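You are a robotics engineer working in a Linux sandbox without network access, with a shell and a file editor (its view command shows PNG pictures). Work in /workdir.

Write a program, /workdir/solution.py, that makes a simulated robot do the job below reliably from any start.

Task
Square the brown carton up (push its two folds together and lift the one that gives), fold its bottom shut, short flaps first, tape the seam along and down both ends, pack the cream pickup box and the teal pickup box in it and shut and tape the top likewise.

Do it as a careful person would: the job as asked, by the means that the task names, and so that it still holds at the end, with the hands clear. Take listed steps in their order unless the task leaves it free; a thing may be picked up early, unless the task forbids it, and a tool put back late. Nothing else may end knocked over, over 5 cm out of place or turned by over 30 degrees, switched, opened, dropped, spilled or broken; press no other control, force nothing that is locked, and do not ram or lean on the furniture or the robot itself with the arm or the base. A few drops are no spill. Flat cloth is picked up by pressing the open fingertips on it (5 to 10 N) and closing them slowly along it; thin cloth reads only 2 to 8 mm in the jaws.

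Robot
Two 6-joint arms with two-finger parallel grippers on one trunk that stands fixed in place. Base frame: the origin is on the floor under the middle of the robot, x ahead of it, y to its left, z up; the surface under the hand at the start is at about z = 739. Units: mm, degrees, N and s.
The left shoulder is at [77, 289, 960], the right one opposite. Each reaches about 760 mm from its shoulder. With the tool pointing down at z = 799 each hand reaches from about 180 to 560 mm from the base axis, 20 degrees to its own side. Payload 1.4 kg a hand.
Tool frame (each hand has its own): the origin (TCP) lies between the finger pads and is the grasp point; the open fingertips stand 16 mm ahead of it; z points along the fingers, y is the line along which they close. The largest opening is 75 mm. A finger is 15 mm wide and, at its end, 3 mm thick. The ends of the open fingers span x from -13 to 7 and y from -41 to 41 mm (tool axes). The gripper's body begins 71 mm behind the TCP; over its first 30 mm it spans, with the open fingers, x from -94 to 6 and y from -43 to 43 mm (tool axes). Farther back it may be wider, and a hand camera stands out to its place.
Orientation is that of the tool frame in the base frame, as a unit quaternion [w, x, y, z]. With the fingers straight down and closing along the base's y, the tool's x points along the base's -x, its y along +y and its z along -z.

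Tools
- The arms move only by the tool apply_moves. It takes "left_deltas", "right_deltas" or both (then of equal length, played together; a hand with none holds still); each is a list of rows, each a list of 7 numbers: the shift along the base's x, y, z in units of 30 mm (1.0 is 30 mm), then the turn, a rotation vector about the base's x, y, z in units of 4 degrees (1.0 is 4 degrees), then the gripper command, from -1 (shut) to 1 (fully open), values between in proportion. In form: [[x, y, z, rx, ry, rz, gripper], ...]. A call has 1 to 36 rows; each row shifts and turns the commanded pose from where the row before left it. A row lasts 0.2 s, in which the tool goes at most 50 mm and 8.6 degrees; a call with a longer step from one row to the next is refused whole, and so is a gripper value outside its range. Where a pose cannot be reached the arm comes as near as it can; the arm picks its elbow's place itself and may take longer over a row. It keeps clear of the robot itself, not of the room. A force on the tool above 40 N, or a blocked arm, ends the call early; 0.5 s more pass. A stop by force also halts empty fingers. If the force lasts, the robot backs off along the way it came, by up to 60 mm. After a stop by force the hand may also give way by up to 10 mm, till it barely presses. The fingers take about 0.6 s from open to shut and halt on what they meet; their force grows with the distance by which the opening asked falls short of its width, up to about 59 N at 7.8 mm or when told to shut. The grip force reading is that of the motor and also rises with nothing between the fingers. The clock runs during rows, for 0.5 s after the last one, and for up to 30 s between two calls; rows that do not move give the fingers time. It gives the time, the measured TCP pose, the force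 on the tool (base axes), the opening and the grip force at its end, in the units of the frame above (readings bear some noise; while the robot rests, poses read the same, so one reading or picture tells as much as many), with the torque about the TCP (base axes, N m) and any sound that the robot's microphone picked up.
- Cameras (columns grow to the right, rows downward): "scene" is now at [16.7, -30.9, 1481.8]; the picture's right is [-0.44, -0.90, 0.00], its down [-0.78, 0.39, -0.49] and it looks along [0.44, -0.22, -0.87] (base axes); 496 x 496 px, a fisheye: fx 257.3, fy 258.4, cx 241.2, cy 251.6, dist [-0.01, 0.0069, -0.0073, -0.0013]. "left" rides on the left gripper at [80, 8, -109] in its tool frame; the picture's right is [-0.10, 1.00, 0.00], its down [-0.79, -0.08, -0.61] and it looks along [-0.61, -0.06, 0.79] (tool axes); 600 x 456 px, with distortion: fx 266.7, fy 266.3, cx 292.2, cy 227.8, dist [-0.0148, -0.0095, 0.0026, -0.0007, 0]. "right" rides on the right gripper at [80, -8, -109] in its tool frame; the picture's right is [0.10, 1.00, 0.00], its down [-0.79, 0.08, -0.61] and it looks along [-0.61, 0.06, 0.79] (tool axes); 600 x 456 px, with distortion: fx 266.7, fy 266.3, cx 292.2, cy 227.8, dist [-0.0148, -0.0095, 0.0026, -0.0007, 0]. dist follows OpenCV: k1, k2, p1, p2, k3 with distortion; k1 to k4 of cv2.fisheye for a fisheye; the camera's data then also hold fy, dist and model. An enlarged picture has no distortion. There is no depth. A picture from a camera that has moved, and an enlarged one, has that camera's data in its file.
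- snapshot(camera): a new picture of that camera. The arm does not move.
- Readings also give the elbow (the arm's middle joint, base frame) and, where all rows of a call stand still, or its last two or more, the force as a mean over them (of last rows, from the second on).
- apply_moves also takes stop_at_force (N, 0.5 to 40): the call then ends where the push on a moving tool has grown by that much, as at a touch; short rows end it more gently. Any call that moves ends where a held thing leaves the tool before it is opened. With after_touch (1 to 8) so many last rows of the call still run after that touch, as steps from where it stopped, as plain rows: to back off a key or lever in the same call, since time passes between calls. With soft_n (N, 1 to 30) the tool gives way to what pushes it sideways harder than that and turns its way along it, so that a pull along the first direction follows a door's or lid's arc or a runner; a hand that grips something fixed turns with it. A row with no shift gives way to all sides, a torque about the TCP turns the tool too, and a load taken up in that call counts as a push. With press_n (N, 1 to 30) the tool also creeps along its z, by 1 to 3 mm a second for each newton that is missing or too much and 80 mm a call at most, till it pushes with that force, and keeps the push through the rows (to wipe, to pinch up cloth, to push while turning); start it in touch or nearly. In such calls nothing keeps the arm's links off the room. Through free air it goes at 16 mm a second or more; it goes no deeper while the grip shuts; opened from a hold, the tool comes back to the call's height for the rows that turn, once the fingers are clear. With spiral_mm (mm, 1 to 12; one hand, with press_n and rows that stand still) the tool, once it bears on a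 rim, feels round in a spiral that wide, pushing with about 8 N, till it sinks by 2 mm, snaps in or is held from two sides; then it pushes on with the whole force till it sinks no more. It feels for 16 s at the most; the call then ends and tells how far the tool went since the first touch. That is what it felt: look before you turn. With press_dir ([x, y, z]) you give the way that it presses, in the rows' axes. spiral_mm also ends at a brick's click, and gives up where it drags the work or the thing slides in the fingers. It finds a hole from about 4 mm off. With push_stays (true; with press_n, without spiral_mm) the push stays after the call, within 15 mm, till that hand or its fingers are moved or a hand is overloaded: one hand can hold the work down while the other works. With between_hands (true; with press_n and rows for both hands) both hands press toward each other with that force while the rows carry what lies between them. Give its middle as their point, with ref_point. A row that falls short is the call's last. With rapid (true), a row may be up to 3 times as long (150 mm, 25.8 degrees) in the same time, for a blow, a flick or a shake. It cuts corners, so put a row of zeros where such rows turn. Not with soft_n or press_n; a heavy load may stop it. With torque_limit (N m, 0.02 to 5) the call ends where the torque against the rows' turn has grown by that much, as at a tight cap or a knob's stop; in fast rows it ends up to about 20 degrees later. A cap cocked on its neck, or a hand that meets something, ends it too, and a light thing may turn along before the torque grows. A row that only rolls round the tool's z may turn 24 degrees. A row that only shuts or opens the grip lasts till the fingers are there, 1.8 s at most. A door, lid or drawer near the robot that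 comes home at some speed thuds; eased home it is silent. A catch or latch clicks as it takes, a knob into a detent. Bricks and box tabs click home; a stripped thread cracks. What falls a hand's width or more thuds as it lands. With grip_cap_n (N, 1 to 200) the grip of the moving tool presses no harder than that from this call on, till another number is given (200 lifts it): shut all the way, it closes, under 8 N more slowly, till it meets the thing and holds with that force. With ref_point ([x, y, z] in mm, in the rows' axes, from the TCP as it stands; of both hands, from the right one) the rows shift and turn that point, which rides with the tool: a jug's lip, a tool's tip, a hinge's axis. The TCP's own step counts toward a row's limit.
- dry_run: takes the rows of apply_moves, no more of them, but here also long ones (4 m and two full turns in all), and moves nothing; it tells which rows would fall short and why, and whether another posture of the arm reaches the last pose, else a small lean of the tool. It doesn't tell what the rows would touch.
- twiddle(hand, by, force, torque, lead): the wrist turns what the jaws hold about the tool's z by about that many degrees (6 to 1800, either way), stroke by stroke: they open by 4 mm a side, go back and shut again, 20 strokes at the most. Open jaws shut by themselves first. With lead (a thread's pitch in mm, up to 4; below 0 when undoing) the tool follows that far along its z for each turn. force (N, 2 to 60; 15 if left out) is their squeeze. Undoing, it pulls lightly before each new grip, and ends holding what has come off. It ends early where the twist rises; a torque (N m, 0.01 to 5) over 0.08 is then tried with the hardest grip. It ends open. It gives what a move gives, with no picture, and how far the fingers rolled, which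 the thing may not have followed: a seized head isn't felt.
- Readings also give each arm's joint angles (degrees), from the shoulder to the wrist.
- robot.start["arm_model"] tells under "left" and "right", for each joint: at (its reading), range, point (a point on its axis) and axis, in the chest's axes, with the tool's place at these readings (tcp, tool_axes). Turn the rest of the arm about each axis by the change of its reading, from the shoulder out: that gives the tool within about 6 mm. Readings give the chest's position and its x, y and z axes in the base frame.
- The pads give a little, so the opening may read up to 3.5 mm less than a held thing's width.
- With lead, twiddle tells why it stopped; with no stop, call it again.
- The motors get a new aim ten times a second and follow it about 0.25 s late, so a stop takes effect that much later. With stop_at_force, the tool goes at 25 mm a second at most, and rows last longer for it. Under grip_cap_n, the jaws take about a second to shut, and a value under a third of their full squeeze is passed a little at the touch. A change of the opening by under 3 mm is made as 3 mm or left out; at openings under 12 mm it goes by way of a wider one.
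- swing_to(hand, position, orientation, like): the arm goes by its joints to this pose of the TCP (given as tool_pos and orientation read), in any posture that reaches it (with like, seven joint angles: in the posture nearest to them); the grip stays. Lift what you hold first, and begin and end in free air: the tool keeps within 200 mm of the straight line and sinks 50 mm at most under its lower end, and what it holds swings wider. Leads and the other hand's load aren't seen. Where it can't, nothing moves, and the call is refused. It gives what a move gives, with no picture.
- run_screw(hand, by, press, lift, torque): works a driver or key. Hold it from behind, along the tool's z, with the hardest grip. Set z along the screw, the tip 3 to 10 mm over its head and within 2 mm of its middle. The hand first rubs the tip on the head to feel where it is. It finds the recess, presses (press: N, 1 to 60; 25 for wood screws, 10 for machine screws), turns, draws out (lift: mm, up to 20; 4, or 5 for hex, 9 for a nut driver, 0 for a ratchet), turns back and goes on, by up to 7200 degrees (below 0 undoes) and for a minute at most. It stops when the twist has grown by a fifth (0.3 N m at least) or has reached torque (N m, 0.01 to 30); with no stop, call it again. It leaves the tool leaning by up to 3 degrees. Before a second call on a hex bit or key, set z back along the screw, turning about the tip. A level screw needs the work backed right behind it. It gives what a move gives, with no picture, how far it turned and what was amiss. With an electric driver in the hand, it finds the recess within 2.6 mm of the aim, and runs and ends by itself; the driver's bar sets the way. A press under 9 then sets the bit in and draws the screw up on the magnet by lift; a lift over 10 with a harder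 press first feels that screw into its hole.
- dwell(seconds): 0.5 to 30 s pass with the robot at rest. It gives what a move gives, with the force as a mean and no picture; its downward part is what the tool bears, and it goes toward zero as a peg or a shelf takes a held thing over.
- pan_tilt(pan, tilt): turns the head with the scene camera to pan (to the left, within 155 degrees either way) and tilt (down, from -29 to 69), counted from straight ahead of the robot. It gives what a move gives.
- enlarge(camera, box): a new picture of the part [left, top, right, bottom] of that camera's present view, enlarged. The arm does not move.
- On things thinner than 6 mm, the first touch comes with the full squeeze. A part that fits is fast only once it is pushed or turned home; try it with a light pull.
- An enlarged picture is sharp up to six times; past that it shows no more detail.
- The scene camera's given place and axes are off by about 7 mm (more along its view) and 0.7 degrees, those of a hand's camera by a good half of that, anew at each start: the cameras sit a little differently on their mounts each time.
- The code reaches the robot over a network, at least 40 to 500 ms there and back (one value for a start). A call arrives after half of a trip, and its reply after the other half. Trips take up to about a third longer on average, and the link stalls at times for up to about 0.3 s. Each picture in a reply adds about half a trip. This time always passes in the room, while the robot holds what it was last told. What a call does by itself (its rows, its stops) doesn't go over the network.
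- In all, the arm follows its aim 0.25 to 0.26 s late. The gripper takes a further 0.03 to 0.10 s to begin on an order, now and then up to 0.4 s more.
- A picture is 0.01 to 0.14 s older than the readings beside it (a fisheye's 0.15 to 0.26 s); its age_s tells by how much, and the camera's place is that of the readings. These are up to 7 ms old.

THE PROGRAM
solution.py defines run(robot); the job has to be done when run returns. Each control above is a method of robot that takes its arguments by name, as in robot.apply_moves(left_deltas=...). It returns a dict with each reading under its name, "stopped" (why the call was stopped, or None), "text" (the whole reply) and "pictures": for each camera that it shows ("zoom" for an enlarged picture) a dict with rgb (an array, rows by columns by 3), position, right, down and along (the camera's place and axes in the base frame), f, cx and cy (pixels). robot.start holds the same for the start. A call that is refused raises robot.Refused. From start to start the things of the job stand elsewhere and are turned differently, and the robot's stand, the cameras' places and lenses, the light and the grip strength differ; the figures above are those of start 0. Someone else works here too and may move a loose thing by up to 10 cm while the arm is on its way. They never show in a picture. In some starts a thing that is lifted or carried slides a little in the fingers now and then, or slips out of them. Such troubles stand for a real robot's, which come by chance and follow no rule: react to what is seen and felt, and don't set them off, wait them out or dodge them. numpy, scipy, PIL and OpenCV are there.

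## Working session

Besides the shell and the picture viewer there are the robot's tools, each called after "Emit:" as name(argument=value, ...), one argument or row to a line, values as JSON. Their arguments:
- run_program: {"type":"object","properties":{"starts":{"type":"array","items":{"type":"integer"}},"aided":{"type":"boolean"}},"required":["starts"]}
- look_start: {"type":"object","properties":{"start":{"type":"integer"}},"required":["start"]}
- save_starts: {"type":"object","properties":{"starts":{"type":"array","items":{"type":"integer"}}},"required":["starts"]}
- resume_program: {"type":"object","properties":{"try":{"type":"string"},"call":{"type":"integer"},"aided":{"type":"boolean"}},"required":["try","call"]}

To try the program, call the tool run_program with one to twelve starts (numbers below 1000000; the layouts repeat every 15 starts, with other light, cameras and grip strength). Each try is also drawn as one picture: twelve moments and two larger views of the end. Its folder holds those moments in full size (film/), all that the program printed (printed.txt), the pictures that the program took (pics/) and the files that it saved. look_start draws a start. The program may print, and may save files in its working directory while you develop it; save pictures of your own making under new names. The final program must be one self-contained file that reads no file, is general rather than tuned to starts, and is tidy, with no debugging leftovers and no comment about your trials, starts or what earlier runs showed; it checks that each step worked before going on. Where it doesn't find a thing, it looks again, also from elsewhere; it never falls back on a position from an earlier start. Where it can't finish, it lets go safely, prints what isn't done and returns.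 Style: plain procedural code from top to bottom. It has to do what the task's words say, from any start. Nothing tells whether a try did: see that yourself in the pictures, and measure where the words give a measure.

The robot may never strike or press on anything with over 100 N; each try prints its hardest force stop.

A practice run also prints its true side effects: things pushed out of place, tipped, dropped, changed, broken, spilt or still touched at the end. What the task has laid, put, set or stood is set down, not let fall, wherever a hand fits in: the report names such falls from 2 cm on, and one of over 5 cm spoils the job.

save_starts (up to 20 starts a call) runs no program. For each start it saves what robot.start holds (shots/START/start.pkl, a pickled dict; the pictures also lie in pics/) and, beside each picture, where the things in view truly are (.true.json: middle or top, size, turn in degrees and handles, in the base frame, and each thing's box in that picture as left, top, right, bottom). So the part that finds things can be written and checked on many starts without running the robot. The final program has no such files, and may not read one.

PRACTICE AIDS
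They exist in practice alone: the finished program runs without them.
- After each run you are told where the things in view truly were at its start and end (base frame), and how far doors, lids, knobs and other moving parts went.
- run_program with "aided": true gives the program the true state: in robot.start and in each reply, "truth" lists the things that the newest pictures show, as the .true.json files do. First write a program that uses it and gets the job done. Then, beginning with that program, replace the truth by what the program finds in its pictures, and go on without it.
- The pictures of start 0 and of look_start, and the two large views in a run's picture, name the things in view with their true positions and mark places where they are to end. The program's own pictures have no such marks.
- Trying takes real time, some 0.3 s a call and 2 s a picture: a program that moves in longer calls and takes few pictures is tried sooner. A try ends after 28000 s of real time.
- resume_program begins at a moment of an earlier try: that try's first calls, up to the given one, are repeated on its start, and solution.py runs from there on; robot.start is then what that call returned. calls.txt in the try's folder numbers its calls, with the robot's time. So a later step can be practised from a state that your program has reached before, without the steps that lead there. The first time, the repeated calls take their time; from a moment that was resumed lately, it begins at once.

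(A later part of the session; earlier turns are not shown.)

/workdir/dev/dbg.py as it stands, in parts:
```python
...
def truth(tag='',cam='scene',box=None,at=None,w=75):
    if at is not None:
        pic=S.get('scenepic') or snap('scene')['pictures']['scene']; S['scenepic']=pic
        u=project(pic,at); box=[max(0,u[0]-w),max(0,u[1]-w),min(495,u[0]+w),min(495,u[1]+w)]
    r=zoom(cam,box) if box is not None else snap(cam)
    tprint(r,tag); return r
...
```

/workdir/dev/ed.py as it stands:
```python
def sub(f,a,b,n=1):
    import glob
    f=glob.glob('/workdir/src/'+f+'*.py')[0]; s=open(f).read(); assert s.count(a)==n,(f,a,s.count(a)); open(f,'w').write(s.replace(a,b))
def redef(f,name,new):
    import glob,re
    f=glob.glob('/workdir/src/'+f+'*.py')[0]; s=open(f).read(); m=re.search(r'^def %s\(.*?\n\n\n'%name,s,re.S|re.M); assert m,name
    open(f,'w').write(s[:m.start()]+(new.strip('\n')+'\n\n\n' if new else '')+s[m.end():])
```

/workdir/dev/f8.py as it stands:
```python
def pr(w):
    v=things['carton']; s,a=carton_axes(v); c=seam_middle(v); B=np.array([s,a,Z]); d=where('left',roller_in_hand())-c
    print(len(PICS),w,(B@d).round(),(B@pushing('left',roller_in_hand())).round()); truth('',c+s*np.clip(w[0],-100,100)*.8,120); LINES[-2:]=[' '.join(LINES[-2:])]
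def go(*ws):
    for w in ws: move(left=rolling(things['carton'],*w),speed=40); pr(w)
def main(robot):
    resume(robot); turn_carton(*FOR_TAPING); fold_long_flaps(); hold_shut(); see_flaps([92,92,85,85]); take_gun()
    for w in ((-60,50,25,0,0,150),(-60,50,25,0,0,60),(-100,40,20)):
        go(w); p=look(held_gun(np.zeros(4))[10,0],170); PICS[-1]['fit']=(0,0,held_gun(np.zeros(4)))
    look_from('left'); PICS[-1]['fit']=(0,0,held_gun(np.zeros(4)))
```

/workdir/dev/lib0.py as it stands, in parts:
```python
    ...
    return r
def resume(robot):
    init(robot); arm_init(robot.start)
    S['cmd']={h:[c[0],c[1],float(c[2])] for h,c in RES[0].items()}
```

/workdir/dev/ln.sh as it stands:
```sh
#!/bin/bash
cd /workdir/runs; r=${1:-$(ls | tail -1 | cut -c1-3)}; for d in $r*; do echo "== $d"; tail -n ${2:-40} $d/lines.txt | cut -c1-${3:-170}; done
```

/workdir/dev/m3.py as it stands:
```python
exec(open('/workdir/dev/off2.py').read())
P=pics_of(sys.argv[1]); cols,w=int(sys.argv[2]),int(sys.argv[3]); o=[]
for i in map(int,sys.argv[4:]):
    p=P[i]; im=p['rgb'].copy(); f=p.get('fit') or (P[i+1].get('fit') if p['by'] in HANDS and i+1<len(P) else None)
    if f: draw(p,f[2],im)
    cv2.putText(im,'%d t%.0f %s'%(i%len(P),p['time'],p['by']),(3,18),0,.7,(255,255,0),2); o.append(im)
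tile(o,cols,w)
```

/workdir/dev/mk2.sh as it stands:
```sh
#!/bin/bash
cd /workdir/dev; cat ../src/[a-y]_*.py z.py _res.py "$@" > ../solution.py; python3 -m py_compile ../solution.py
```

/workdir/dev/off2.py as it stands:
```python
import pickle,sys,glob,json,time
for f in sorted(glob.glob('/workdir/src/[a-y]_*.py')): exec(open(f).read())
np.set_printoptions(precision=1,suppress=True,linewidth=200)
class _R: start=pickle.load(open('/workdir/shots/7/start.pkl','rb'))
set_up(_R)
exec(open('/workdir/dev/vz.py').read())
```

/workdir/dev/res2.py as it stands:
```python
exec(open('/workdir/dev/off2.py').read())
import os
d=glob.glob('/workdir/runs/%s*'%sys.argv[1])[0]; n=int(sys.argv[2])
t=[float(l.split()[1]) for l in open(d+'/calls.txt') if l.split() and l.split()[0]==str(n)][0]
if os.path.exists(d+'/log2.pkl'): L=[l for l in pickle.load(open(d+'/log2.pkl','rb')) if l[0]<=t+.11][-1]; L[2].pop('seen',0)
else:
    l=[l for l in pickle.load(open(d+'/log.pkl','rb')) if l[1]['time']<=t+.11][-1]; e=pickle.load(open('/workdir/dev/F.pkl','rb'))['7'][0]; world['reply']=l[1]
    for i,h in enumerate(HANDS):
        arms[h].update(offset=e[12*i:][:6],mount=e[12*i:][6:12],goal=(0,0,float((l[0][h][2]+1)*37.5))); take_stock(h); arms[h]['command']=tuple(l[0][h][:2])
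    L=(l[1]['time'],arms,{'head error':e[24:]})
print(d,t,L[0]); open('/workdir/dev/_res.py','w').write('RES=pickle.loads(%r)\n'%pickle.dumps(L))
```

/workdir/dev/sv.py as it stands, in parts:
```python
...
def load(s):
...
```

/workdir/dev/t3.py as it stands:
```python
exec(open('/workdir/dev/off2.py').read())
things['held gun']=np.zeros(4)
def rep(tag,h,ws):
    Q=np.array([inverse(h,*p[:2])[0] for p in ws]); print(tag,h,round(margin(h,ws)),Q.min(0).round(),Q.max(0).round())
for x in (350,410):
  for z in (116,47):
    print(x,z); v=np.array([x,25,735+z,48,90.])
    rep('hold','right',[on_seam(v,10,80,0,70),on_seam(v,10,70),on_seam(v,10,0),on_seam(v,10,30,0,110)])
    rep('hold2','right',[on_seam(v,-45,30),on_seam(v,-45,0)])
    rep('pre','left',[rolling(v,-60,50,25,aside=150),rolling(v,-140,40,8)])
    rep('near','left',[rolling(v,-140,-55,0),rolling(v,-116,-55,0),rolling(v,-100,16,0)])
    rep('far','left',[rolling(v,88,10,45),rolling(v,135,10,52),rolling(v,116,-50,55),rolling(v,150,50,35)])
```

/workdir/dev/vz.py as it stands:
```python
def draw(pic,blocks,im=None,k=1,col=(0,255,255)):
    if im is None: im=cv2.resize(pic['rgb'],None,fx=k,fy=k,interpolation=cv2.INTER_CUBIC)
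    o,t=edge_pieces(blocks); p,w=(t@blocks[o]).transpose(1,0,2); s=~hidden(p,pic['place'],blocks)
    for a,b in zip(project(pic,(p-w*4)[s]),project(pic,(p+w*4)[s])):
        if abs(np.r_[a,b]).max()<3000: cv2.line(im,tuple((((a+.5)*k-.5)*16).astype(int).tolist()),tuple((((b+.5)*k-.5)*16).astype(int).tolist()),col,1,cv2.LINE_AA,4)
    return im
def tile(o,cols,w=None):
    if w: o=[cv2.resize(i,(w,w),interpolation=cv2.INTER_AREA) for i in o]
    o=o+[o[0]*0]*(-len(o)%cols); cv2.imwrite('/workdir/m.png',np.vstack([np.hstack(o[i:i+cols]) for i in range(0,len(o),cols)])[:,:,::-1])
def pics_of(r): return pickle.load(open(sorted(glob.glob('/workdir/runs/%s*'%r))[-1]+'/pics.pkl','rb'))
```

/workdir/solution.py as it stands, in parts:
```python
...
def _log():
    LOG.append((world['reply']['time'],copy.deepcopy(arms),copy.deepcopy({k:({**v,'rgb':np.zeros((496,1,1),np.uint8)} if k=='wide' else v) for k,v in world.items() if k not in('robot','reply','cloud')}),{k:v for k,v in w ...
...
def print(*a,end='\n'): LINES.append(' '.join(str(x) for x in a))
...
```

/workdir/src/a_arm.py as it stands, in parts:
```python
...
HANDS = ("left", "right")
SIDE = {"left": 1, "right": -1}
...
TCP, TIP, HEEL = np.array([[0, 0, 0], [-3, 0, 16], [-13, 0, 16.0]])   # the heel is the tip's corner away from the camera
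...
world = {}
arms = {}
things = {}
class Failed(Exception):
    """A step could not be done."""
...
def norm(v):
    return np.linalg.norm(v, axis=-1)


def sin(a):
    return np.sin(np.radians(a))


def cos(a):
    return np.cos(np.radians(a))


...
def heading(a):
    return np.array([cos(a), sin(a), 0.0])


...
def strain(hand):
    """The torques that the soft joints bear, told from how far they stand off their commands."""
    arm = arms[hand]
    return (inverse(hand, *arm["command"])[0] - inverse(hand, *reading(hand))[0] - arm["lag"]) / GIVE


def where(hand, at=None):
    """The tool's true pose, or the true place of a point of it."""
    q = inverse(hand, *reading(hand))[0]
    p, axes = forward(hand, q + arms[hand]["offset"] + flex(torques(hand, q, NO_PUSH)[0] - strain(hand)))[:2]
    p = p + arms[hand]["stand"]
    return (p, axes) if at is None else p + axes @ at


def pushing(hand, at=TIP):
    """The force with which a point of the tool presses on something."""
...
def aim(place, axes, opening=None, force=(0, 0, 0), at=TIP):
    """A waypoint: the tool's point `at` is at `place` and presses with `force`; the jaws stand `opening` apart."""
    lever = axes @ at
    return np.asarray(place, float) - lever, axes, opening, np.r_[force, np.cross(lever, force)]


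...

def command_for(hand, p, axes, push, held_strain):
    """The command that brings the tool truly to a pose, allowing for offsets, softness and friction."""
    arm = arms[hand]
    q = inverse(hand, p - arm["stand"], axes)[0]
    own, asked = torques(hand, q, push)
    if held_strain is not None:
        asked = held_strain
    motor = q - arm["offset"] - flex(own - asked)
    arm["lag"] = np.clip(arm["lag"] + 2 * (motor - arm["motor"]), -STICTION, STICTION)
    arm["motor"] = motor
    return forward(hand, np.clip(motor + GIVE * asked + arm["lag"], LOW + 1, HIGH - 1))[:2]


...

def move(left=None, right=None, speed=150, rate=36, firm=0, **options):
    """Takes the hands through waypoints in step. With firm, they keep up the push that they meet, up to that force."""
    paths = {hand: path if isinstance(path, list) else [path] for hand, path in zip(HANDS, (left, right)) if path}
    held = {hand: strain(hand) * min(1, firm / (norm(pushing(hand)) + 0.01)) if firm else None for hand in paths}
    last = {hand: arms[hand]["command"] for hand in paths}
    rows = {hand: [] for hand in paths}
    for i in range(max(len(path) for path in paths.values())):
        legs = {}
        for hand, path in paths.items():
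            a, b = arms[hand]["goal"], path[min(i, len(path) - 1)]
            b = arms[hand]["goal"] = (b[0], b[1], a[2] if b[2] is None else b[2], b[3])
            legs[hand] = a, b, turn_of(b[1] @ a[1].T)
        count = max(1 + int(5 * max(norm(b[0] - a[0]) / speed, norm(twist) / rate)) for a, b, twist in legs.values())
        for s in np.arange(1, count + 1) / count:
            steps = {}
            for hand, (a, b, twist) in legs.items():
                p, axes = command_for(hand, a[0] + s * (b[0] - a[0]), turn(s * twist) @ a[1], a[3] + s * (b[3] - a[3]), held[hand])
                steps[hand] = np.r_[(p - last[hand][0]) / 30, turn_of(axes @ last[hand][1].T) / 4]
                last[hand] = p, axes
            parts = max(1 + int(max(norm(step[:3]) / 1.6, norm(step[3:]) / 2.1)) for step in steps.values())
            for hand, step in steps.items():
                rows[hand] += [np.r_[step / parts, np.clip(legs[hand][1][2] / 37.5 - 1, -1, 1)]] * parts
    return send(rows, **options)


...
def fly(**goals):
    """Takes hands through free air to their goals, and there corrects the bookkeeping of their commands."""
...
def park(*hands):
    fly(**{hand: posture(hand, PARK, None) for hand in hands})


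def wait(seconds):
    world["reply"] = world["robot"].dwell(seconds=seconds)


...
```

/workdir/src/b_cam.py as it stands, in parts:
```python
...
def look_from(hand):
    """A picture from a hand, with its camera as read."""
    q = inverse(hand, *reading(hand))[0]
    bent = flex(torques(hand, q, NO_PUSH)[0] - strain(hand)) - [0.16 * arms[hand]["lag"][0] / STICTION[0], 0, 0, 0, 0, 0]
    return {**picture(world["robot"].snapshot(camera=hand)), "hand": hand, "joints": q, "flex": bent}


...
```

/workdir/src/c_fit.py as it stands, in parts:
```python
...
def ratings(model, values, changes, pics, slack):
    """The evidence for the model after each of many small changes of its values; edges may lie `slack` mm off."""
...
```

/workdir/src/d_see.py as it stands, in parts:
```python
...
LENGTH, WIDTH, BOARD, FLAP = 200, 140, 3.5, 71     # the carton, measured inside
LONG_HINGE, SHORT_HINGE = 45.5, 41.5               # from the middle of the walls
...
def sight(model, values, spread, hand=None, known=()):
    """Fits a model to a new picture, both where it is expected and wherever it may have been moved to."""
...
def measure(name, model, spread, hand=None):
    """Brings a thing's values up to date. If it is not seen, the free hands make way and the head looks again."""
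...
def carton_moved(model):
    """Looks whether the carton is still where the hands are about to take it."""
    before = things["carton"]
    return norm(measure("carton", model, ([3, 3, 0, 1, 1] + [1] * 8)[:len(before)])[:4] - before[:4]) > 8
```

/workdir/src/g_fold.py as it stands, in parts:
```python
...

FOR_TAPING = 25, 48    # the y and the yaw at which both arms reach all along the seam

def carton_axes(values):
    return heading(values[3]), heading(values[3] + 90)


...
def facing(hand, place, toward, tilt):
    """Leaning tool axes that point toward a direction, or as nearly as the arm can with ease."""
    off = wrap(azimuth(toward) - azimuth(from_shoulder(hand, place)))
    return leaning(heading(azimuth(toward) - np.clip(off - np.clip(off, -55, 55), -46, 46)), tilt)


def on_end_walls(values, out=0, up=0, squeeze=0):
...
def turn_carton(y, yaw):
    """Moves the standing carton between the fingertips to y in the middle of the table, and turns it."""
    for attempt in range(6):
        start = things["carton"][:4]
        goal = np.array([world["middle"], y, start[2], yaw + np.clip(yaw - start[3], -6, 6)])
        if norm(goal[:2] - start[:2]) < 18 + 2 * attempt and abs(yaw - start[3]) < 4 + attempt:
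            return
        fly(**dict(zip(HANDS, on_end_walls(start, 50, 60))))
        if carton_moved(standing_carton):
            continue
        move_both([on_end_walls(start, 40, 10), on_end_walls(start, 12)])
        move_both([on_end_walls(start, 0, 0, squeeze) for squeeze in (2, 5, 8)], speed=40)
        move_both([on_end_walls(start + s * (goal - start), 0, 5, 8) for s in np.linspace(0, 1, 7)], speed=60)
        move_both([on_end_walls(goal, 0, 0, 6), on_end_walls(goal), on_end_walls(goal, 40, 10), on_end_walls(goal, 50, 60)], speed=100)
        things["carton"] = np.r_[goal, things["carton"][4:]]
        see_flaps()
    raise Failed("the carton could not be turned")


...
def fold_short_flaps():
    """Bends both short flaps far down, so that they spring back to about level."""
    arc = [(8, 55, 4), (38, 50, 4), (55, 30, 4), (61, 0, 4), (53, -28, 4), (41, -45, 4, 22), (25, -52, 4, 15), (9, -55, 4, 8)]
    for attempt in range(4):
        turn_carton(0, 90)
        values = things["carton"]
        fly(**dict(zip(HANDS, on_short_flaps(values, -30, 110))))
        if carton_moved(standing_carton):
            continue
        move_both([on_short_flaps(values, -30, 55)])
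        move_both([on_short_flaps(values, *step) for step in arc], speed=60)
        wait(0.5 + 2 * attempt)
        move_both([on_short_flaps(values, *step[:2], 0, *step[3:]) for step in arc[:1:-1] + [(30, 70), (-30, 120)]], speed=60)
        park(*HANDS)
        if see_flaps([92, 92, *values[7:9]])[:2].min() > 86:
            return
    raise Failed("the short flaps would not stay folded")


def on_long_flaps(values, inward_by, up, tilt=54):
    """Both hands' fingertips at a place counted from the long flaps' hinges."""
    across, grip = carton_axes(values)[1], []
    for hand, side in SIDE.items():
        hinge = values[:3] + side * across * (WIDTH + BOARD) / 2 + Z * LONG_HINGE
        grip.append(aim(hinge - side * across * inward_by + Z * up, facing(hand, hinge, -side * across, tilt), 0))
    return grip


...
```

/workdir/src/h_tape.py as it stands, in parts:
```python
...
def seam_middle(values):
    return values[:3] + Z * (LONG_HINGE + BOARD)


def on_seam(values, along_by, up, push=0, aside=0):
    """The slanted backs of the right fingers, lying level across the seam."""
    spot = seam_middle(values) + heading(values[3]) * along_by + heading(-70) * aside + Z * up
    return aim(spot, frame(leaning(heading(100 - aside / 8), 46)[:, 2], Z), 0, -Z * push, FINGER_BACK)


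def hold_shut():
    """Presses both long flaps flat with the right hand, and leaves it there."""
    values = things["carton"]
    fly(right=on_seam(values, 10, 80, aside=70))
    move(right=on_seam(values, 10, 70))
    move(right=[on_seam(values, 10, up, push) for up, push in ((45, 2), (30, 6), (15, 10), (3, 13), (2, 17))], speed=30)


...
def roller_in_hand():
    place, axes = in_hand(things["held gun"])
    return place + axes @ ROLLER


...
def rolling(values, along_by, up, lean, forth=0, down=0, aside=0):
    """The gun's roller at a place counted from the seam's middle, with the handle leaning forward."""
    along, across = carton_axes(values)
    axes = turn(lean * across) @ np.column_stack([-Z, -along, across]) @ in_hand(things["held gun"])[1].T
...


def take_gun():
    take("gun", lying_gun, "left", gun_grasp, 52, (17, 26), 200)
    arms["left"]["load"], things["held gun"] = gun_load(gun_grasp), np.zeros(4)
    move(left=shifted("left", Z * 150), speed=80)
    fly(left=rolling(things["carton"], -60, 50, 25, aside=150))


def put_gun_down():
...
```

```bash
cd /workdir/dev; python3 - <<'E'
from ed import *
sub('h','heading(100 - aside / 8)','heading(116 - aside / 8)')
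E
python3 t3.py | grep -E "hold"; python3 - <<'E'
s=open('z.py').read()
s=s.replace("def resume(robot):","_measure=measure\ndef measure(*a):\n    v=_measure(*a); _log(); return v\ndef resume(robot):")
open('z.py','w').write(s)
E
sed -i 's/resume(robot); turn_carton/resume(robot); see_flaps([95,95,0,0]); turn_carton/' f8.py; python3 res2.py 054 168; ./mk2.sh f8.py
```

```text
hold right 17 [18. 25. 82. 45. 45. 99.] [ 34.  36.  99.  59.  46. 101.]
hold2 right 20 [ 32.  23. 103.  42.  46.  98.] [ 32.  26. 107.  48.  46.  98.]
hold right 17 [18. 29. 91. 33. 45. 99.] [ 34.  43. 106.  45.  46. 101.]
hold2 right 20 [ 32.  30. 110.  28.  46.  98.] [ 32.  35. 112.  34.  46.  98.]
hold right 15 [16. 39. 57. 59. 46. 95.] [30. 48. 79. 73. 46. 95.]
hold2 right 26 [27. 35. 85. 53. 46. 92.] [27. 37. 88. 59. 46. 92.]
hold right 23 [16. 42. 69. 46. 46. 95.] [30. 54. 86. 59. 46. 95.]
hold2 right 26 [27. 41. 92. 41. 46. 92.] [27. 44. 93. 46. 46. 92.]
/workdir/runs/054_start12 306.4 306.4
```

Emit:
resume_program(
  try="054_start12",
  call=168,
  aided=true,
)

```text
start 12: the program ran to its end; ended at 456 s after 76 calls; force stops 1, the hardest at 40 N; side effects: carton front bottom is still touched; tape gun is still touched; carton back bottom is still touched; picture: runs/055_start12/film.png
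truly, at the start (base frame, mm): brown carton middle [443.0, 45.0, 736.0], turned -7.0 degrees; cream pickup box middle [455.0, -342.0, 752.0], turned -180.0 degrees; brown carton inside top [438.0, 6.0, 808.0], turned -7.0 degrees; teal pickup box middle [573.0, -234.0, 752.0], turned 100.0 degrees; brown carton left wall middle [413.0, 49.0, 743.0], turned to 2.0 degrees (shut 90.0, open 0.0); brown carton left top flap middle [423.0, 125.0, 743.0], turned to 0.0 degrees (shut 90.0, open 0.0); brown carton front top flap middle [453.0, 126.0, 736.0], turned to 0.0 degrees (shut 90.0, open 0.0); brown carton left bottom flap middle [404.0, -28.0, 743.0], turned to 0.0 degrees (shut 90.0, open 0.0); brown carton front bottom flap middle [433.0, -36.0, 736.0], turned to 0.0 degrees (shut 90.0, open 0.0); brown carton back wall middle [582.0, 28.0, 745.0], turned to 178.0 degrees (shut 90.0, open 0.0); brown carton back top flap middle [592.0, 108.0, 745.0], turned to 0.0 degrees (shut 90.0, open 0.0); brown carton back bottom flap middle [572.0, -53.0, 745.0], turned to 0.0 degrees (shut 90.0, open 0.0); red tape gun middle [519.0, 301.0, 764.0], turned -1.0 degrees; brown carton right bottom flap middle [602.0, -53.0, 739.0], turned to -0.0 degrees (shut 90.0, open 0.0); green jack plug middle [592.0, -498.0, 777.0], turned -92.0 degrees; yellow jack plug middle [590.0, -558.0, 777.0], turned -92.0 degrees
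truly, at the end (base frame, mm): brown carton middle [395.0, 38.0, 851.0], turned -125.0 degrees; brown carton inside top [454.0, -4.0, 891.0], turned -125.0 degrees; teal pickup box middle [584.0, -251.0, 752.0], turned 101.0 degrees; brown carton front bottom flap middle [424.0, 18.0, 903.0], turned to 80.4 degrees (shut 90.0, open 0.0); brown carton left bottom flap middle [490.0, 49.0, 891.0], turned to 93.4 degrees (shut 90.0, open 0.0); red tape gun middle [388.0, -84.0, 1085.0], turned -123.0 degrees; brown carton back bottom flap middle [480.0, -29.0, 896.0], turned to 90.4 degrees (shut 90.0, open 0.0); brown carton left wall middle [511.0, 78.0, 851.0], turned to 87.8 degrees (shut 90.0, open 0.0); brown carton right bottom flap middle [415.0, -60.0, 891.0], turned to 93.5 degrees (shut 90.0, open 0.0); brown carton back wall middle [510.0, -49.0, 851.0], turned to 92.2 degrees (shut 90.0, open 0.0); brown carton right wall middle [394.0, -89.0, 851.0], turned to 87.8 degrees (shut 90.0, open 0.0); brown carton front top flap middle [396.0, 37.0, 770.0], turned to 1.1 degrees (shut 90.0, open 0.0); brown carton right top flap middle [394.0, -89.0, 774.0], turned to -0.0 degrees (shut 90.0, open 0.0); carton leaflet middle [802.0, -54.0, 867.0], turned -103.0 degrees
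truly, parts that move: brown carton left wall turns from 90 (shut) to 0 (open) degrees: 2 at the start, 2 to 135 on the way, 87.8 at the end; brown carton left top flap turns from 90 (shut) to 0 (open) degrees: 0 at the start, 0 to 1.4 on the way, 1.3 at the end; brown carton front top flap turns from 90 (shut) to 0 (open) degrees: 0 at the start, -3 to 2.1 on the way, 1.1 at the end; brown carton left bottom flap turns from 90 (shut) to 0 (open) degrees: 0 at the start, 0 to 170 on the way, 93.4 at the end; brown carton front bottom flap turns from 90 (shut) to 0 (open) degrees: 0 at the start, 0 to 82 on the way, 80.4 at the end; brown carton back wall turns from 90 (shut) to 0 (open) degrees: 178 at the start, 45 to 178 on the way, 92.2 at the end; brown carton back top flap turns from 90 (shut) to 0 (open) degrees: 0 at the start, 0 to 9.1 on the way, 2.4 at the end; brown carton back bottom flap turns from 90 (shut) to 0 (open) degrees: 0 at the start, -1.3 to 90.5 on the way, 90.4 at the end
```

```bash
cd /workdir/dev; ./ln.sh; python3 m3.py 055 4 450 -6 -4 -2 -1
```

```text
== 055_start12
t306 #0 standing_ 413 3 845 91 87 96 97 5 -2 1 -0 -0 -0 0.41 lbf=101 lw=87 rbf=101
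t306 #1 standing_ 414 3 845 91 87 96 92 2 -1 2 1 -1 0 0.42 lbf=101 lw=87 rbf=101
t315 #2 standing_ 413 3 845 91 87 96 93 2 -1 2 1 -0 1 0.41 lbf=101 lw=87 rbf=101
t325 #3 standing_ 408 27 845 50 87 100 99 1 -2 2 0 0 0 0.37 lbf=100 lw=87 rbf=100
t325 #4 standing_ 408 27 845 49 88 99 99 1 -2 3 0 0 2 0.38 lbf=100 lw=87 rbf=100
t332 #5 standing_ 410 26 845 50 87 99 99 1 -0 3 -0 0 2 0.36 lbf=99 lw=87 rbf=99
t369 #6 standing_ 453 -3 845 53 88 98 91 25 51 6 -0 -1 5 0.33 bbf=30 fbf=23 lbf=94 lw=87 rbf=94
t369 #7 standing_ 453 -3 845 53 87 93 92 24 30 6 0 -1 5 0.38 bbf=30 fbf=23 lbf=94 lw=87 rbf=94
!!! reach (-29, 'right', 4, array([ 11.,  61.,  21.,  93.,  54., -83.])) [('fold_long_flaps', 1185), ('fly', 273)]
t378 #8 standing_ 453 -3 845 54 87 93 93 25 29 6 -0 -1 5 0.39 bbf=30 fbf=23 lbf=94 lw=87 rbf=94
!!! reach (-20, 'right', 0, array([ 12.,  62.,  21.,  91.,  54., -83.])) [('fold_long_flaps', 1188), ('move_both', 256)]
!!! reach (-18, 'right', 2, array([ 13.,  60.,  21.,  92.,  54., -81.])) [('fold_long_flaps', 1192), ('move_both', 256)]
  !! right hand out of reach, approached as far as the arm can: row 13 (row 13: joint 4 at its end (1 is at the shoulder); short by 11.0 mm and 1.0 degrees)
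t414 #9 standing_ 458 -5 845 55 88 92 92 48 53 6 -0 -1 5 0.41 bbf=53 fbf=46 lbf=93 lw=88 rbf=94
t414 #10 standing_ 458 -5 845 55 88 94 82 48 53 6 -1 -1 4 0.43 bbf=53 fbf=46 lbf=93 lw=88 rbf=94
!!! reach (-3, 'right', 0, array([24., 62., 28., 91., 46., 87.])) [('main', 1331), ('hold_shut', 1220)]
!!! reach (1, 'right', 0, array([24., 60., 35., 87., 46., 87.])) [('main', 1331), ('hold_shut', 1221)]
t427 #11 standing_ 444 -4 845 55 88 90 86 78 84 7 -0 2 6 0.42 bbf=90 fbf=80 lbf=93 lw=88 rbf=94
t427 #12 standing_ 445 -3 845 55 88 100 -14 80 84 8 -1 2 6 0.41 bbf=90 fbf=80 lbf=93 lw=88 rbf=94
t435 #13 lying_gun 486 415 723 -48 0.54 
14 (-60, 50, 25, 0, 0, 150) [-63. 148.  55.] [0. 1. 0.]   T  bbf=90 fbf=80 lbf=93 lw=88 rbf=94 C [395  38 851] yaw -125.0 tilt 90
16 (-60, 50, 25, 0, 0, 60) [-61.  64.  45.] [0. 1. 1.]   T  bbf=90 fbf=80 lbf=93 lw=88 rbf=94 C [395  38 851] yaw -125.0 tilt 90
18 (-100, 40, 20) [-99.   6.  32.] [-0. -0.  1.]   T  bbf=90 fbf=80 lbf=93 lw=88 rbf=94 C [395  38 851] yaw -125.0 tilt 90
```

View /workdir/m.png

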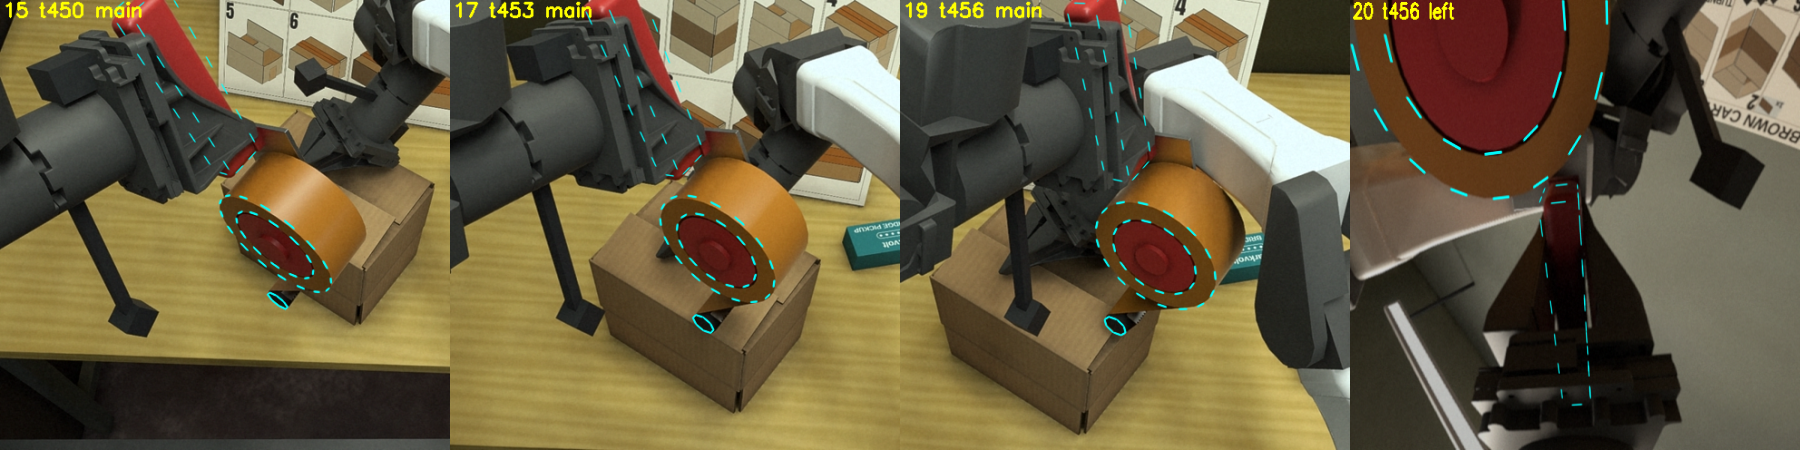

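```bash
cd /workdir/dev; cat > lg3.py <<'E'
exec(open('/workdir/dev/off2.py').read())
d=sorted(glob.glob('/workdir/runs/%s*'%sys.argv[1]))[-1]; t0,t1=map(float,sys.argv[2:4]); last=0
for t,a,w,r,th in pickle.load(open(d+'/log2.pkl','rb')):
    if t0<=t<=t1 and t!=last:
        arms.update(a); world['reply']=r; v=th['carton']; B=np.array([*carton_axes(v),Z]); c=v[:3]+Z*LONG_HINGE; last=t
        f=lambda x:' '.join('%.0f'%k for k in x)
        print(t,*['| %s %s e %s F %s'%(h[0],f(B@(where(h,TIP)-c)),f(B@(where(h)[0]-a[h]['goal'][0])),f(B@pushing(h))) for h in (sys.argv[4:] or HANDS)])
E
python3 lg3.py 055 333 352; python3 lg3.py 055 420 428 right
```

```text
334.9 | l 0 101 49 e -1 -1 -0 F -0 -0 0 | r -1 -97 48 e 1 1 -2 F 1 -0 0
336.2 | l 1 86 50 e 0 1 -0 F -0 -0 0 | r -2 -80 47 e 0 2 -3 F 0 -1 1
337.0 | l 2 79 50 e 1 1 -0 F -0 0 0 | r -1 -76 52 e 0 -0 2 F 0 -0 1
337.8 | l 2 73 49 e 1 1 -1 F -0 0 1 | r -2 -73 50 e -0 -4 -0 F 0 -0 0
338.6 | l 3 71 44 e 2 4 -6 F -0 1 2 | r -0 -73 50 e 1 -10 0 F 0 1 0
339.4 | l -3 65 45 e -4 5 -4 F -0 -1 1 | r -0 -69 50 e 1 -12 1 F 1 3 -1
340.1 | l 1 64 38 e 0 9 -9 F -0 -4 0 | r 2 -65 49 e 3 -14 3 F 2 5 -2
340.9 | l 2 53 42 e 1 4 -2 F -0 -7 -1 | r 2 -55 46 e 3 -9 2 F 2 7 -2
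341.6 | l 2 45 40 e 1 1 -1 F -0 -7 -1 | r 3 -51 45 e 3 -9 4 F 1 8 -2
342.4 | l 2 41 36 e 2 2 1 F -0 -10 -3 | r 2 -45 42 e 2 -8 6 F 1 10 -2
343.2 | l 0 34 33 e -0 -1 2 F -1 -10 -3 | r 2 -26 36 e 3 7 5 F -2 8 -0
343.9 | l -1 17 43 e -1 -14 17 F -1 -8 -4 | r -9 7 29 e -8 34 3 F -0 3 -2
344.9 | l 1 8 43 e 1 -20 23 F -1 -5 -6 | r -8 -3 26 e -7 21 7 F 3 1 -6
345.6 | l -3 23 8 e -3 -4 -6 F -0 -1 -3 | r -6 -19 3 e -5 4 -11 F 2 -0 -3
346.4 | l -2 37 -9 e -2 11 -19 F -0 3 4 | r -3 -22 0 e -3 0 -10 F 1 -0 0
421.9 | r 4 -25 88 e 5 -4 -1 F 1 -0 1
423.2 | r 46 41 82 e 12 1 3 F 0 -1 0
426.8 | r 29 45 18 e -3 4 7 F 0 -0 -10
```

```bash
cd /workdir/dev; python3 - <<'E'
from ed import *
s=open('/workdir/src/g_fold.py').read()
s=s[:s.index('def on_long_flaps')]+'''def long_hinge(hand, values):
    """The middle of the hinge of a hand's long flap, and the way from there to the seam."""
    inward = -SIDE[hand] * heading(values[3] + 90)
    return values[:3] - inward * (WIDTH + BOARD) / 2 + Z * LONG_HINGE, inward


def on_long_flap(hand, values, angle, push=0, radius=46):
    """The fingertips on the outside of a long flap that stands at an angle."""
    hinge, inward = long_hinge(hand, values)
    way, face = Z * cos(angle) + inward * sin(angle), inward * cos(angle) - Z * sin(angle)
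    return aim(hinge + way * radius - face * 5, facing(hand, hinge, inward, np.interp(angle, [30, 80], [54, 44])), 0, face * push)


def bend_long_flaps(hands, values, last):
    """Pushes long flaps over step by step, square to their faces and as hard as they resist. Stops if a finger slides."""
    for angle in range(0, last + 1, 6):
        goals = {}
        for hand in hands:
            hinge, inward = long_hinge(hand, values)
            if angle > 20 and norm(where(hand, TIP) - hinge) > 66:
                return
            resistance = pushing(hand) @ (inward * cos(angle - 6) - Z * sin(angle - 6))
            goals[hand] = on_long_flap(hand, values, angle, np.clip(resistance, 0, 16))
        move(**goals, speed=60)


def leave_long_flaps(hands, values):
    """Eases the fingertips off the long flaps and lifts them clear."""
    paths = {}
    for hand in hands:
        hinge, inward = long_hinge(hand, values)
        tip = where(hand, TIP) - hinge
        angle = np.degrees(np.arctan2(tip @ inward, tip[2]))
        paths[hand] = [on_long_flap(hand, values, angle - 15, 0, norm(tip)), on_long_flap(hand, values, 15, 0, 95),
                       on_long_flap(hand, values, -25, 0, 105)]
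    move(**paths, speed=50)


def fold_long_flaps():
    """Creases both long flaps at once, so that they stay about half shut."""
    for _ in range(5):
        turn_carton(*FOR_TAPING)
        values = things["carton"]
        if values[7:9].min() > 35:
            return
        fly(**{hand: on_long_flap(hand, values, -30, 0, 100) for hand in HANDS})
        if carton_moved(standing_carton):
            continue
        move(**{hand: [on_long_flap(hand, values, -35, 0, 60), on_long_flap(hand, values, -15)] for hand in HANDS})
        bend_long_flaps(HANDS, values, 84)
        wait(12)
        leave_long_flaps(HANDS, values)
        park(*HANDS)
        see_flaps([92, 92, 46, 46], (7, 8))
    raise Failed("the long flaps would not stay folded")


'''
open('/workdir/src/g_fold.py','w').write(s)
redef('g','see_flaps','''
def see_flaps(expected, doubtful):
    """Measures the standing carton and the angles of its upper flaps, trying every angle for the doubtful ones."""
    values = np.r_[things["carton"][:5], expected, things["carton"][9:]]
    values, _, pic = sight(standing_carton, values, [5, 5, 0, 3, 2] + [5] * 4 + [1] * 4)

    def support(option):
        evidence, count = ratings(standing_carton, option, np.zeros((1, len(option))), [pic], 3)
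        return evidence[0] - 0.25 * count

    for i in doubtful:
        values = max((np.r_[values[:i], angle, values[i + 1:]] for angle in range(-30, 112, 2)), key=support)
    things["carton"] = values
    return measure("carton", standing_carton, [2, 2, 0, 1, 1] + [2] * 8)[5:9]
''')
sub('g','        see_flaps()\n','        measure("carton", standing_carton, [6, 6, 0, 4, 1] + [2] * 8)\n')
sub('g','see_flaps([92, 92, *values[7:9]])','see_flaps([96, 96, *values[7:9]], (5, 6))')
sub('a','''speed=150, rate=36, firm=0, **options):
    """Takes the hands through waypoints in step. With firm, they keep up the push that they meet, up to that force."""''','''speed=150, rate=36, **options):
    """Takes the hands through waypoints in step."""''')
sub('a','''    held = {hand: strain(hand) * min(1, firm / (norm(pushing(hand)) + 0.01)) if firm else None for hand in paths}
''','')
sub('a',', held[hand])',')')
sub('a','push, held_strain):','push):')
sub('a','''    if held_strain is not None:
        asked = held_strain
''','')
sub('a','''count = max(1 + int(5 * max(norm(b[0] - a[0]) / speed, norm(twist) / rate)) for a, b, twist in legs.values())''','''count = max(1 + int(5 * max(norm(b[0] - a[0]) / speed, norm(twist) / rate, norm(b[3][:3] - a[3][:3]) / 16))
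                    for a, b, twist in legs.values())''')
sub('h','aside / 8), 46)','aside / 8), 44)')
sub('h','-60, 50, 25, aside=150','-100, 40, 15, aside=150')
sub('g','FOR_TAPING = 25, 48','FOR_TAPING = 30, 46')
E
cat > tp.py <<'E'
def pr(w):
    v=things['carton']; s,a=carton_axes(v); c=seam_middle(v); B=np.array([s,a,Z]); d=where('left',roller_in_hand())-c
    print(len(PICS),w,(B@d).round(),(B@pushing('left',roller_in_hand())).round()); truth('',c+s*np.clip(w[0],-100,100)*.8,130); LINES[-2:]=[' '.join(LINES[-2:])]
def go(*ws):
    for w in ws: move(left=rolling(things['carton'],*w),speed=40); pr(w)
E
cat > f8.py <<'E'
def main(robot):
    resume(robot); see_flaps([95,95,0,0],()); fold_long_flaps(); hold_shut(); see_flaps([92,92,85,85],()); take_gun(); v=things['carton']
    go((-145,-45,0,0,0,130),(-140,-50,0),(-116,-50,0,2),(-116,-50,0,6.5),(-116,-35,0,6.5),(-116,-25,0,6),(-116,-15,0,2.5),(-116,-5,0,1.5),(-100,16,0,0),(-85,16,0),(-85,13,0,0,9),(-60,12,5,0,9))
    move(right=[on_seam(v,10,15),on_seam(v,10,30,0,130)],speed=80)
    go((0,11,20,0,9),(88,10,45,0,8))
    move(right=[on_seam(v,-45,30),on_seam(v,-45,0),on_seam(v,-45,0,17)],speed=80)
    go((92,12,50),(135,10,55),(130,-35,55),(116,-38,55,-2),(116,-38,55,-6.5),(116,-55,55,-6.5),(116,-55,55),(125,-75,40),(135,-100,30),(150,40,30))
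    move(right=on_seam(v,-45,60)); park('right'); put_gun_down(); fly(left=on_end_walls(v,50,20)[0]); look_from('left'); park('left'); truth('',v[:3],150)
E
./mk2.sh tp.py f8.py
```

```text
(no output)
```

Emit:
resume_program(
  try="054_start12",
  call=168,
  aided=true,
)

```text
start 12: the program ran to its end; ended at 444 s after 76 calls; force stops 0; side effects: none; picture: runs/056_start12/film.png
truly, at the start (base frame, mm): brown carton middle [443.0, 45.0, 736.0], turned -7.0 degrees; cream pickup box middle [455.0, -342.0, 752.0], turned -180.0 degrees; brown carton inside top [438.0, 6.0, 808.0], turned -7.0 degrees; teal pickup box middle [573.0, -234.0, 752.0], turned 100.0 degrees; brown carton left wall middle [413.0, 49.0, 743.0], turned to 2.0 degrees (shut 90.0, open 0.0); brown carton left top flap middle [423.0, 125.0, 743.0], turned to 0.0 degrees (shut 90.0, open 0.0); brown carton front top flap middle [453.0, 126.0, 736.0], turned to 0.0 degrees (shut 90.0, open 0.0); brown carton left bottom flap middle [404.0, -28.0, 743.0], turned to 0.0 degrees (shut 90.0, open 0.0); brown carton front bottom flap middle [433.0, -36.0, 736.0], turned to 0.0 degrees (shut 90.0, open 0.0); brown carton back wall middle [582.0, 28.0, 745.0], turned to 178.0 degrees (shut 90.0, open 0.0); brown carton back top flap middle [592.0, 108.0, 745.0], turned to 0.0 degrees (shut 90.0, open 0.0); brown carton back bottom flap middle [572.0, -53.0, 745.0], turned to 0.0 degrees (shut 90.0, open 0.0); red tape gun middle [519.0, 301.0, 764.0], turned -1.0 degrees; brown carton right bottom flap middle [602.0, -53.0, 739.0], turned to -0.0 degrees (shut 90.0, open 0.0); green jack plug middle [592.0, -498.0, 777.0], turned -92.0 degrees; yellow jack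 plug middle [590.0, -558.0, 777.0], turned -92.0 degrees
truly, at the end (base frame, mm): brown carton middle [348.0, -6.0, 851.0], turned -88.0 degrees; cream pickup box middle [455.0, -342.0, 752.0], turned -180.0 degrees; brown carton inside top [420.0, -4.0, 891.0], turned -88.0 degrees; teal pickup box middle [584.0, -251.0, 752.0], turned 101.0 degrees; brown carton back bottom flap middle [492.0, -7.0, 932.0], turned to -0.3 degrees (shut 90.0, open 0.0); brown carton right bottom flap middle [424.0, -73.0, 891.0], turned to 93.3 degrees (shut 90.0, open 0.0); brown carton front bottom flap middle [348.0, -6.0, 932.0], turned to -0.2 degrees (shut 90.0, open 0.0); brown carton back wall middle [492.0, -7.0, 851.0], turned to 92.8 degrees (shut 90.0, open 0.0); brown carton left bottom flap middle [416.0, 59.0, 891.0], turned to 93.2 degrees (shut 90.0, open 0.0); brown carton right wall middle [424.0, -109.0, 851.0], turned to 87.2 degrees (shut 90.0, open 0.0); brown carton left wall middle [416.0, 95.0, 851.0], turned to 87.2 degrees (shut 90.0, open 0.0); brown carton back top flap middle [492.0, -7.0, 770.0], turned to 0.6 degrees (shut 90.0, open 0.0); brown carton right top flap middle [424.0, -109.0, 774.0], turned to -0.0 degrees (shut 90.0, open 0.0); brown carton left top flap middle [416.0, 94.0, 774.0], turned to 1.3 degrees (shut 90.0, open 0.0); brown carton front top flap middle [348.0, -6.0, 770.0], turned to 0.0 degrees (shut 90.0, open 0.0); carton leaflet middle [802.0, -54.0, 867.0], turned -103.0 degrees
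truly, parts that move: brown carton left wall turns from 90 (shut) to 0 (open) degrees: 2 at the start, 2 to 92.6 on the way, 87.2 at the end; brown carton left top flap turns from 90 (shut) to 0 (open) degrees: 0 at the start, 0 to 1.4 on the way, 1.3 at the end; brown carton front top flap turns from 90 (shut) to 0 (open) degrees: 0 at the start, -3.8 to 0.1 on the way, 0 at the end; brown carton left bottom flap turns from 90 (shut) to 0 (open) degrees: 0 at the start, 0 to 100.6 on the way, 93.2 at the end; brown carton front bottom flap turns from 90 (shut) to 0 (open) degrees: 0 at the start, -0.2 to 2 on the way, -0.2 at the end; brown carton back wall turns from 90 (shut) to 0 (open) degrees: 178 at the start, 87.4 to 178 on the way, 92.8 at the end; brown carton back top flap turns from 90 (shut) to 0 (open) degrees: 0 at the start, 0 to 1.5 on the way, 0.6 at the end; brown carton back bottom flap turns from 90 (shut) to 0 (open) degrees: 0 at the start, -0.3 to 1.3 on the way, -0.3 at the end
FAILED the long flaps would not stay folded
```

```bash
cd /workdir/dev; ./ln.sh 056 60 150 | sed 's/ tilt 90//; s/lbf=9. //; s/rbf=9. //'; python3 m3.py 056 4 450 -14 -7 -2 -1
```

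```text
== 056_start12
t306 #0 standing_ 413 4 845 91 87 98 97 5 -2 1 -0 -0 -0 0.41 lbf=101 lw=87 rbf=101
t306 #1 standing_ 414 3 845 91 87 100 97 5 -2 2 1 -0 -0 0.41 lbf=101 lw=87 rbf=101
t313 #2 standing_ 414 3 845 91 87 100 97 4 -2 2 1 -0 -0 0.40 lbf=101 lw=87 rbf=101
t322 #3 standing_ 409 31 845 48 87 100 99 1 1 3 -0 0 0 0.38 lbf=100 lw=87 rbf=100
t326 #4 standing_ 432 13 845 61 87 100 99 2 0 3 -0 0 1 0.37 lw=87 rbf=99
t331 #5 standing_ 430 12 845 37 87 100 97 2 1 3 -0 0 1 0.36 lw=87 rbf=94
!!! reach (-4, 'left', 4, array([ -8.,  68.,  21.,  90., -52.,  89.])) [('turn_carton', 1127), ('fly', 271)]
t334 #6 standing_ 430 12 845 37 87 101 98 2 1 2 -0 0 1 0.34 lw=87 rbf=94
t342 #7 standing_ 413 22 845 60 88 95 95 3 -2 2 -0 0 2 0.36 lw=87 rbf=94
t345 #8 standing_ 413 21 845 60 88 95 94 2 -2 2 -1 -0 2 0.38 lw=87 rbf=94
t354 #9 standing_ 415 22 845 47 88 94 93 3 -2 3 0 -0 2 0.38 lw=87 rbf=94
t358 #10 standing_ 435 3 845 57 89 94 91 2 -1 2 0 1 1 0.31 lw=87 rbf=94
t362 #11 standing_ 433 4 845 32 88 93 92 2 -1 2 -0 0 1 0.39 lw=87 rbf=94
!!! reach (-29, 'left', 4, array([-10.,  69.,  21.,  92., -52.,  93.])) [('turn_carton', 1127), ('fly', 271)]
t365 #12 standing_ 433 4 845 32 87 94 92 2 -2 2 -0 0 1 0.38 lw=87 rbf=94
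!!! reach (-18, 'left', 0, array([-10.,  71.,  21.,  89., -52.,  92.])) [('turn_carton', 1130), ('move_both', 254)]
t375 #13 standing_ 412 19 845 62 88 94 92 2 -2 2 0 -0 2 0.38 lw=87 rbf=94
t378 #14 standing_ 413 19 845 61 88 94 92 3 -2 2 -0 -0 2 0.39 lw=87 rbf=94
t386 #15 standing_ 417 21 845 47 87 94 92 2 1 2 0 -0 1 0.37 lw=87 rbf=94
t390 #16 standing_ 437 4 845 57 88 95 90 3 0 1 0 1 1 0.34 lw=87 rbf=94
t394 #17 standing_ 443 6 845 30 88 94 91 2 1 2 -0 -0 1 0.39 lw=87 rbf=94
!!! reach (-49, 'left', 4, array([-10.,  70.,  21.,  94., -52.,  96.])) [('turn_carton', 1127), ('fly', 271)]
t398 #18 standing_ 443 6 845 30 88 94 92 2 1 2 0 -1 1 0.38 lw=87 rbf=94
!!! reach (-38, 'left', 0, array([-10.,  72.,  21.,  92., -52.,  96.])) [('turn_carton', 1130), ('move_both', 254)]
  !! left hand out of reach, approached as far as the arm can: row 1 (row 1: joint 4 at its end (1 is at the shoulder); short by 10.0 mm and 1.0 degre
t406 #19 standing_ 423 16 845 64 88 95 92 3 -2 4 -0 -0 2 0.39 lw=87 rbf=93
t408 #20 standing_ 423 16 845 64 88 94 92 3 -2 4 -0 -0 2 0.40 lw=87 rbf=93
t418 #21 standing_ 417 23 845 48 88 94 92 3 -0 3 -1 -0 2 0.37 lw=87 rbf=93
t422 #22 standing_ 423 18 845 51 87 94 92 3 -0 2 -0 -0 2 0.37 lw=87 rbf=93
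t426 #23 standing_ 440 21 845 20 87 94 92 2 2 3 -0 -1 1 0.40 lw=87 rbf=93
!!! reach (-93, 'left', 4, array([-11.,  71.,  21., 104., -50., 110.])) [('turn_carton', 1127), ('fly', 271)]
t429 #24 standing_ 440 19 845 20 87 93 91 2 2 3 0 -1 1 0.39 lw=87 rbf=93
!!! reach (-82, 'left', 0, array([-11.,  73.,  21., 101., -50., 110.])) [('turn_carton', 1130), ('move_both', 254)]
  !! left hand out of reach, approached as far as the arm can: row 1 (row 1: joint 4 at its end (1 is at the shoulder); short by 8.0 mm and 3.0 degree
!!! reach (-34, 'left', 2, array([-14.,  76.,  21.,  96., -51., 106.])) [('turn_carton', 1131), ('move_both', 254)]
!!! reach (-35, 'left', 0, array([-14.,  75.,  21.,  97., -51., 106.])) [('turn_carton', 1132), ('move_both', 254)]
t440 #25 standing_ 413 17 845 51 92 92 91 3 1 3 0 0 1 0.36 lw=93 rbf=93
t444 #26 standing_ 414 -5 845 92 88 92 91 2 -0 3 0 -1 2 0.39 lw=87 rbf=93
FAILED the long flaps would not stay folded
```

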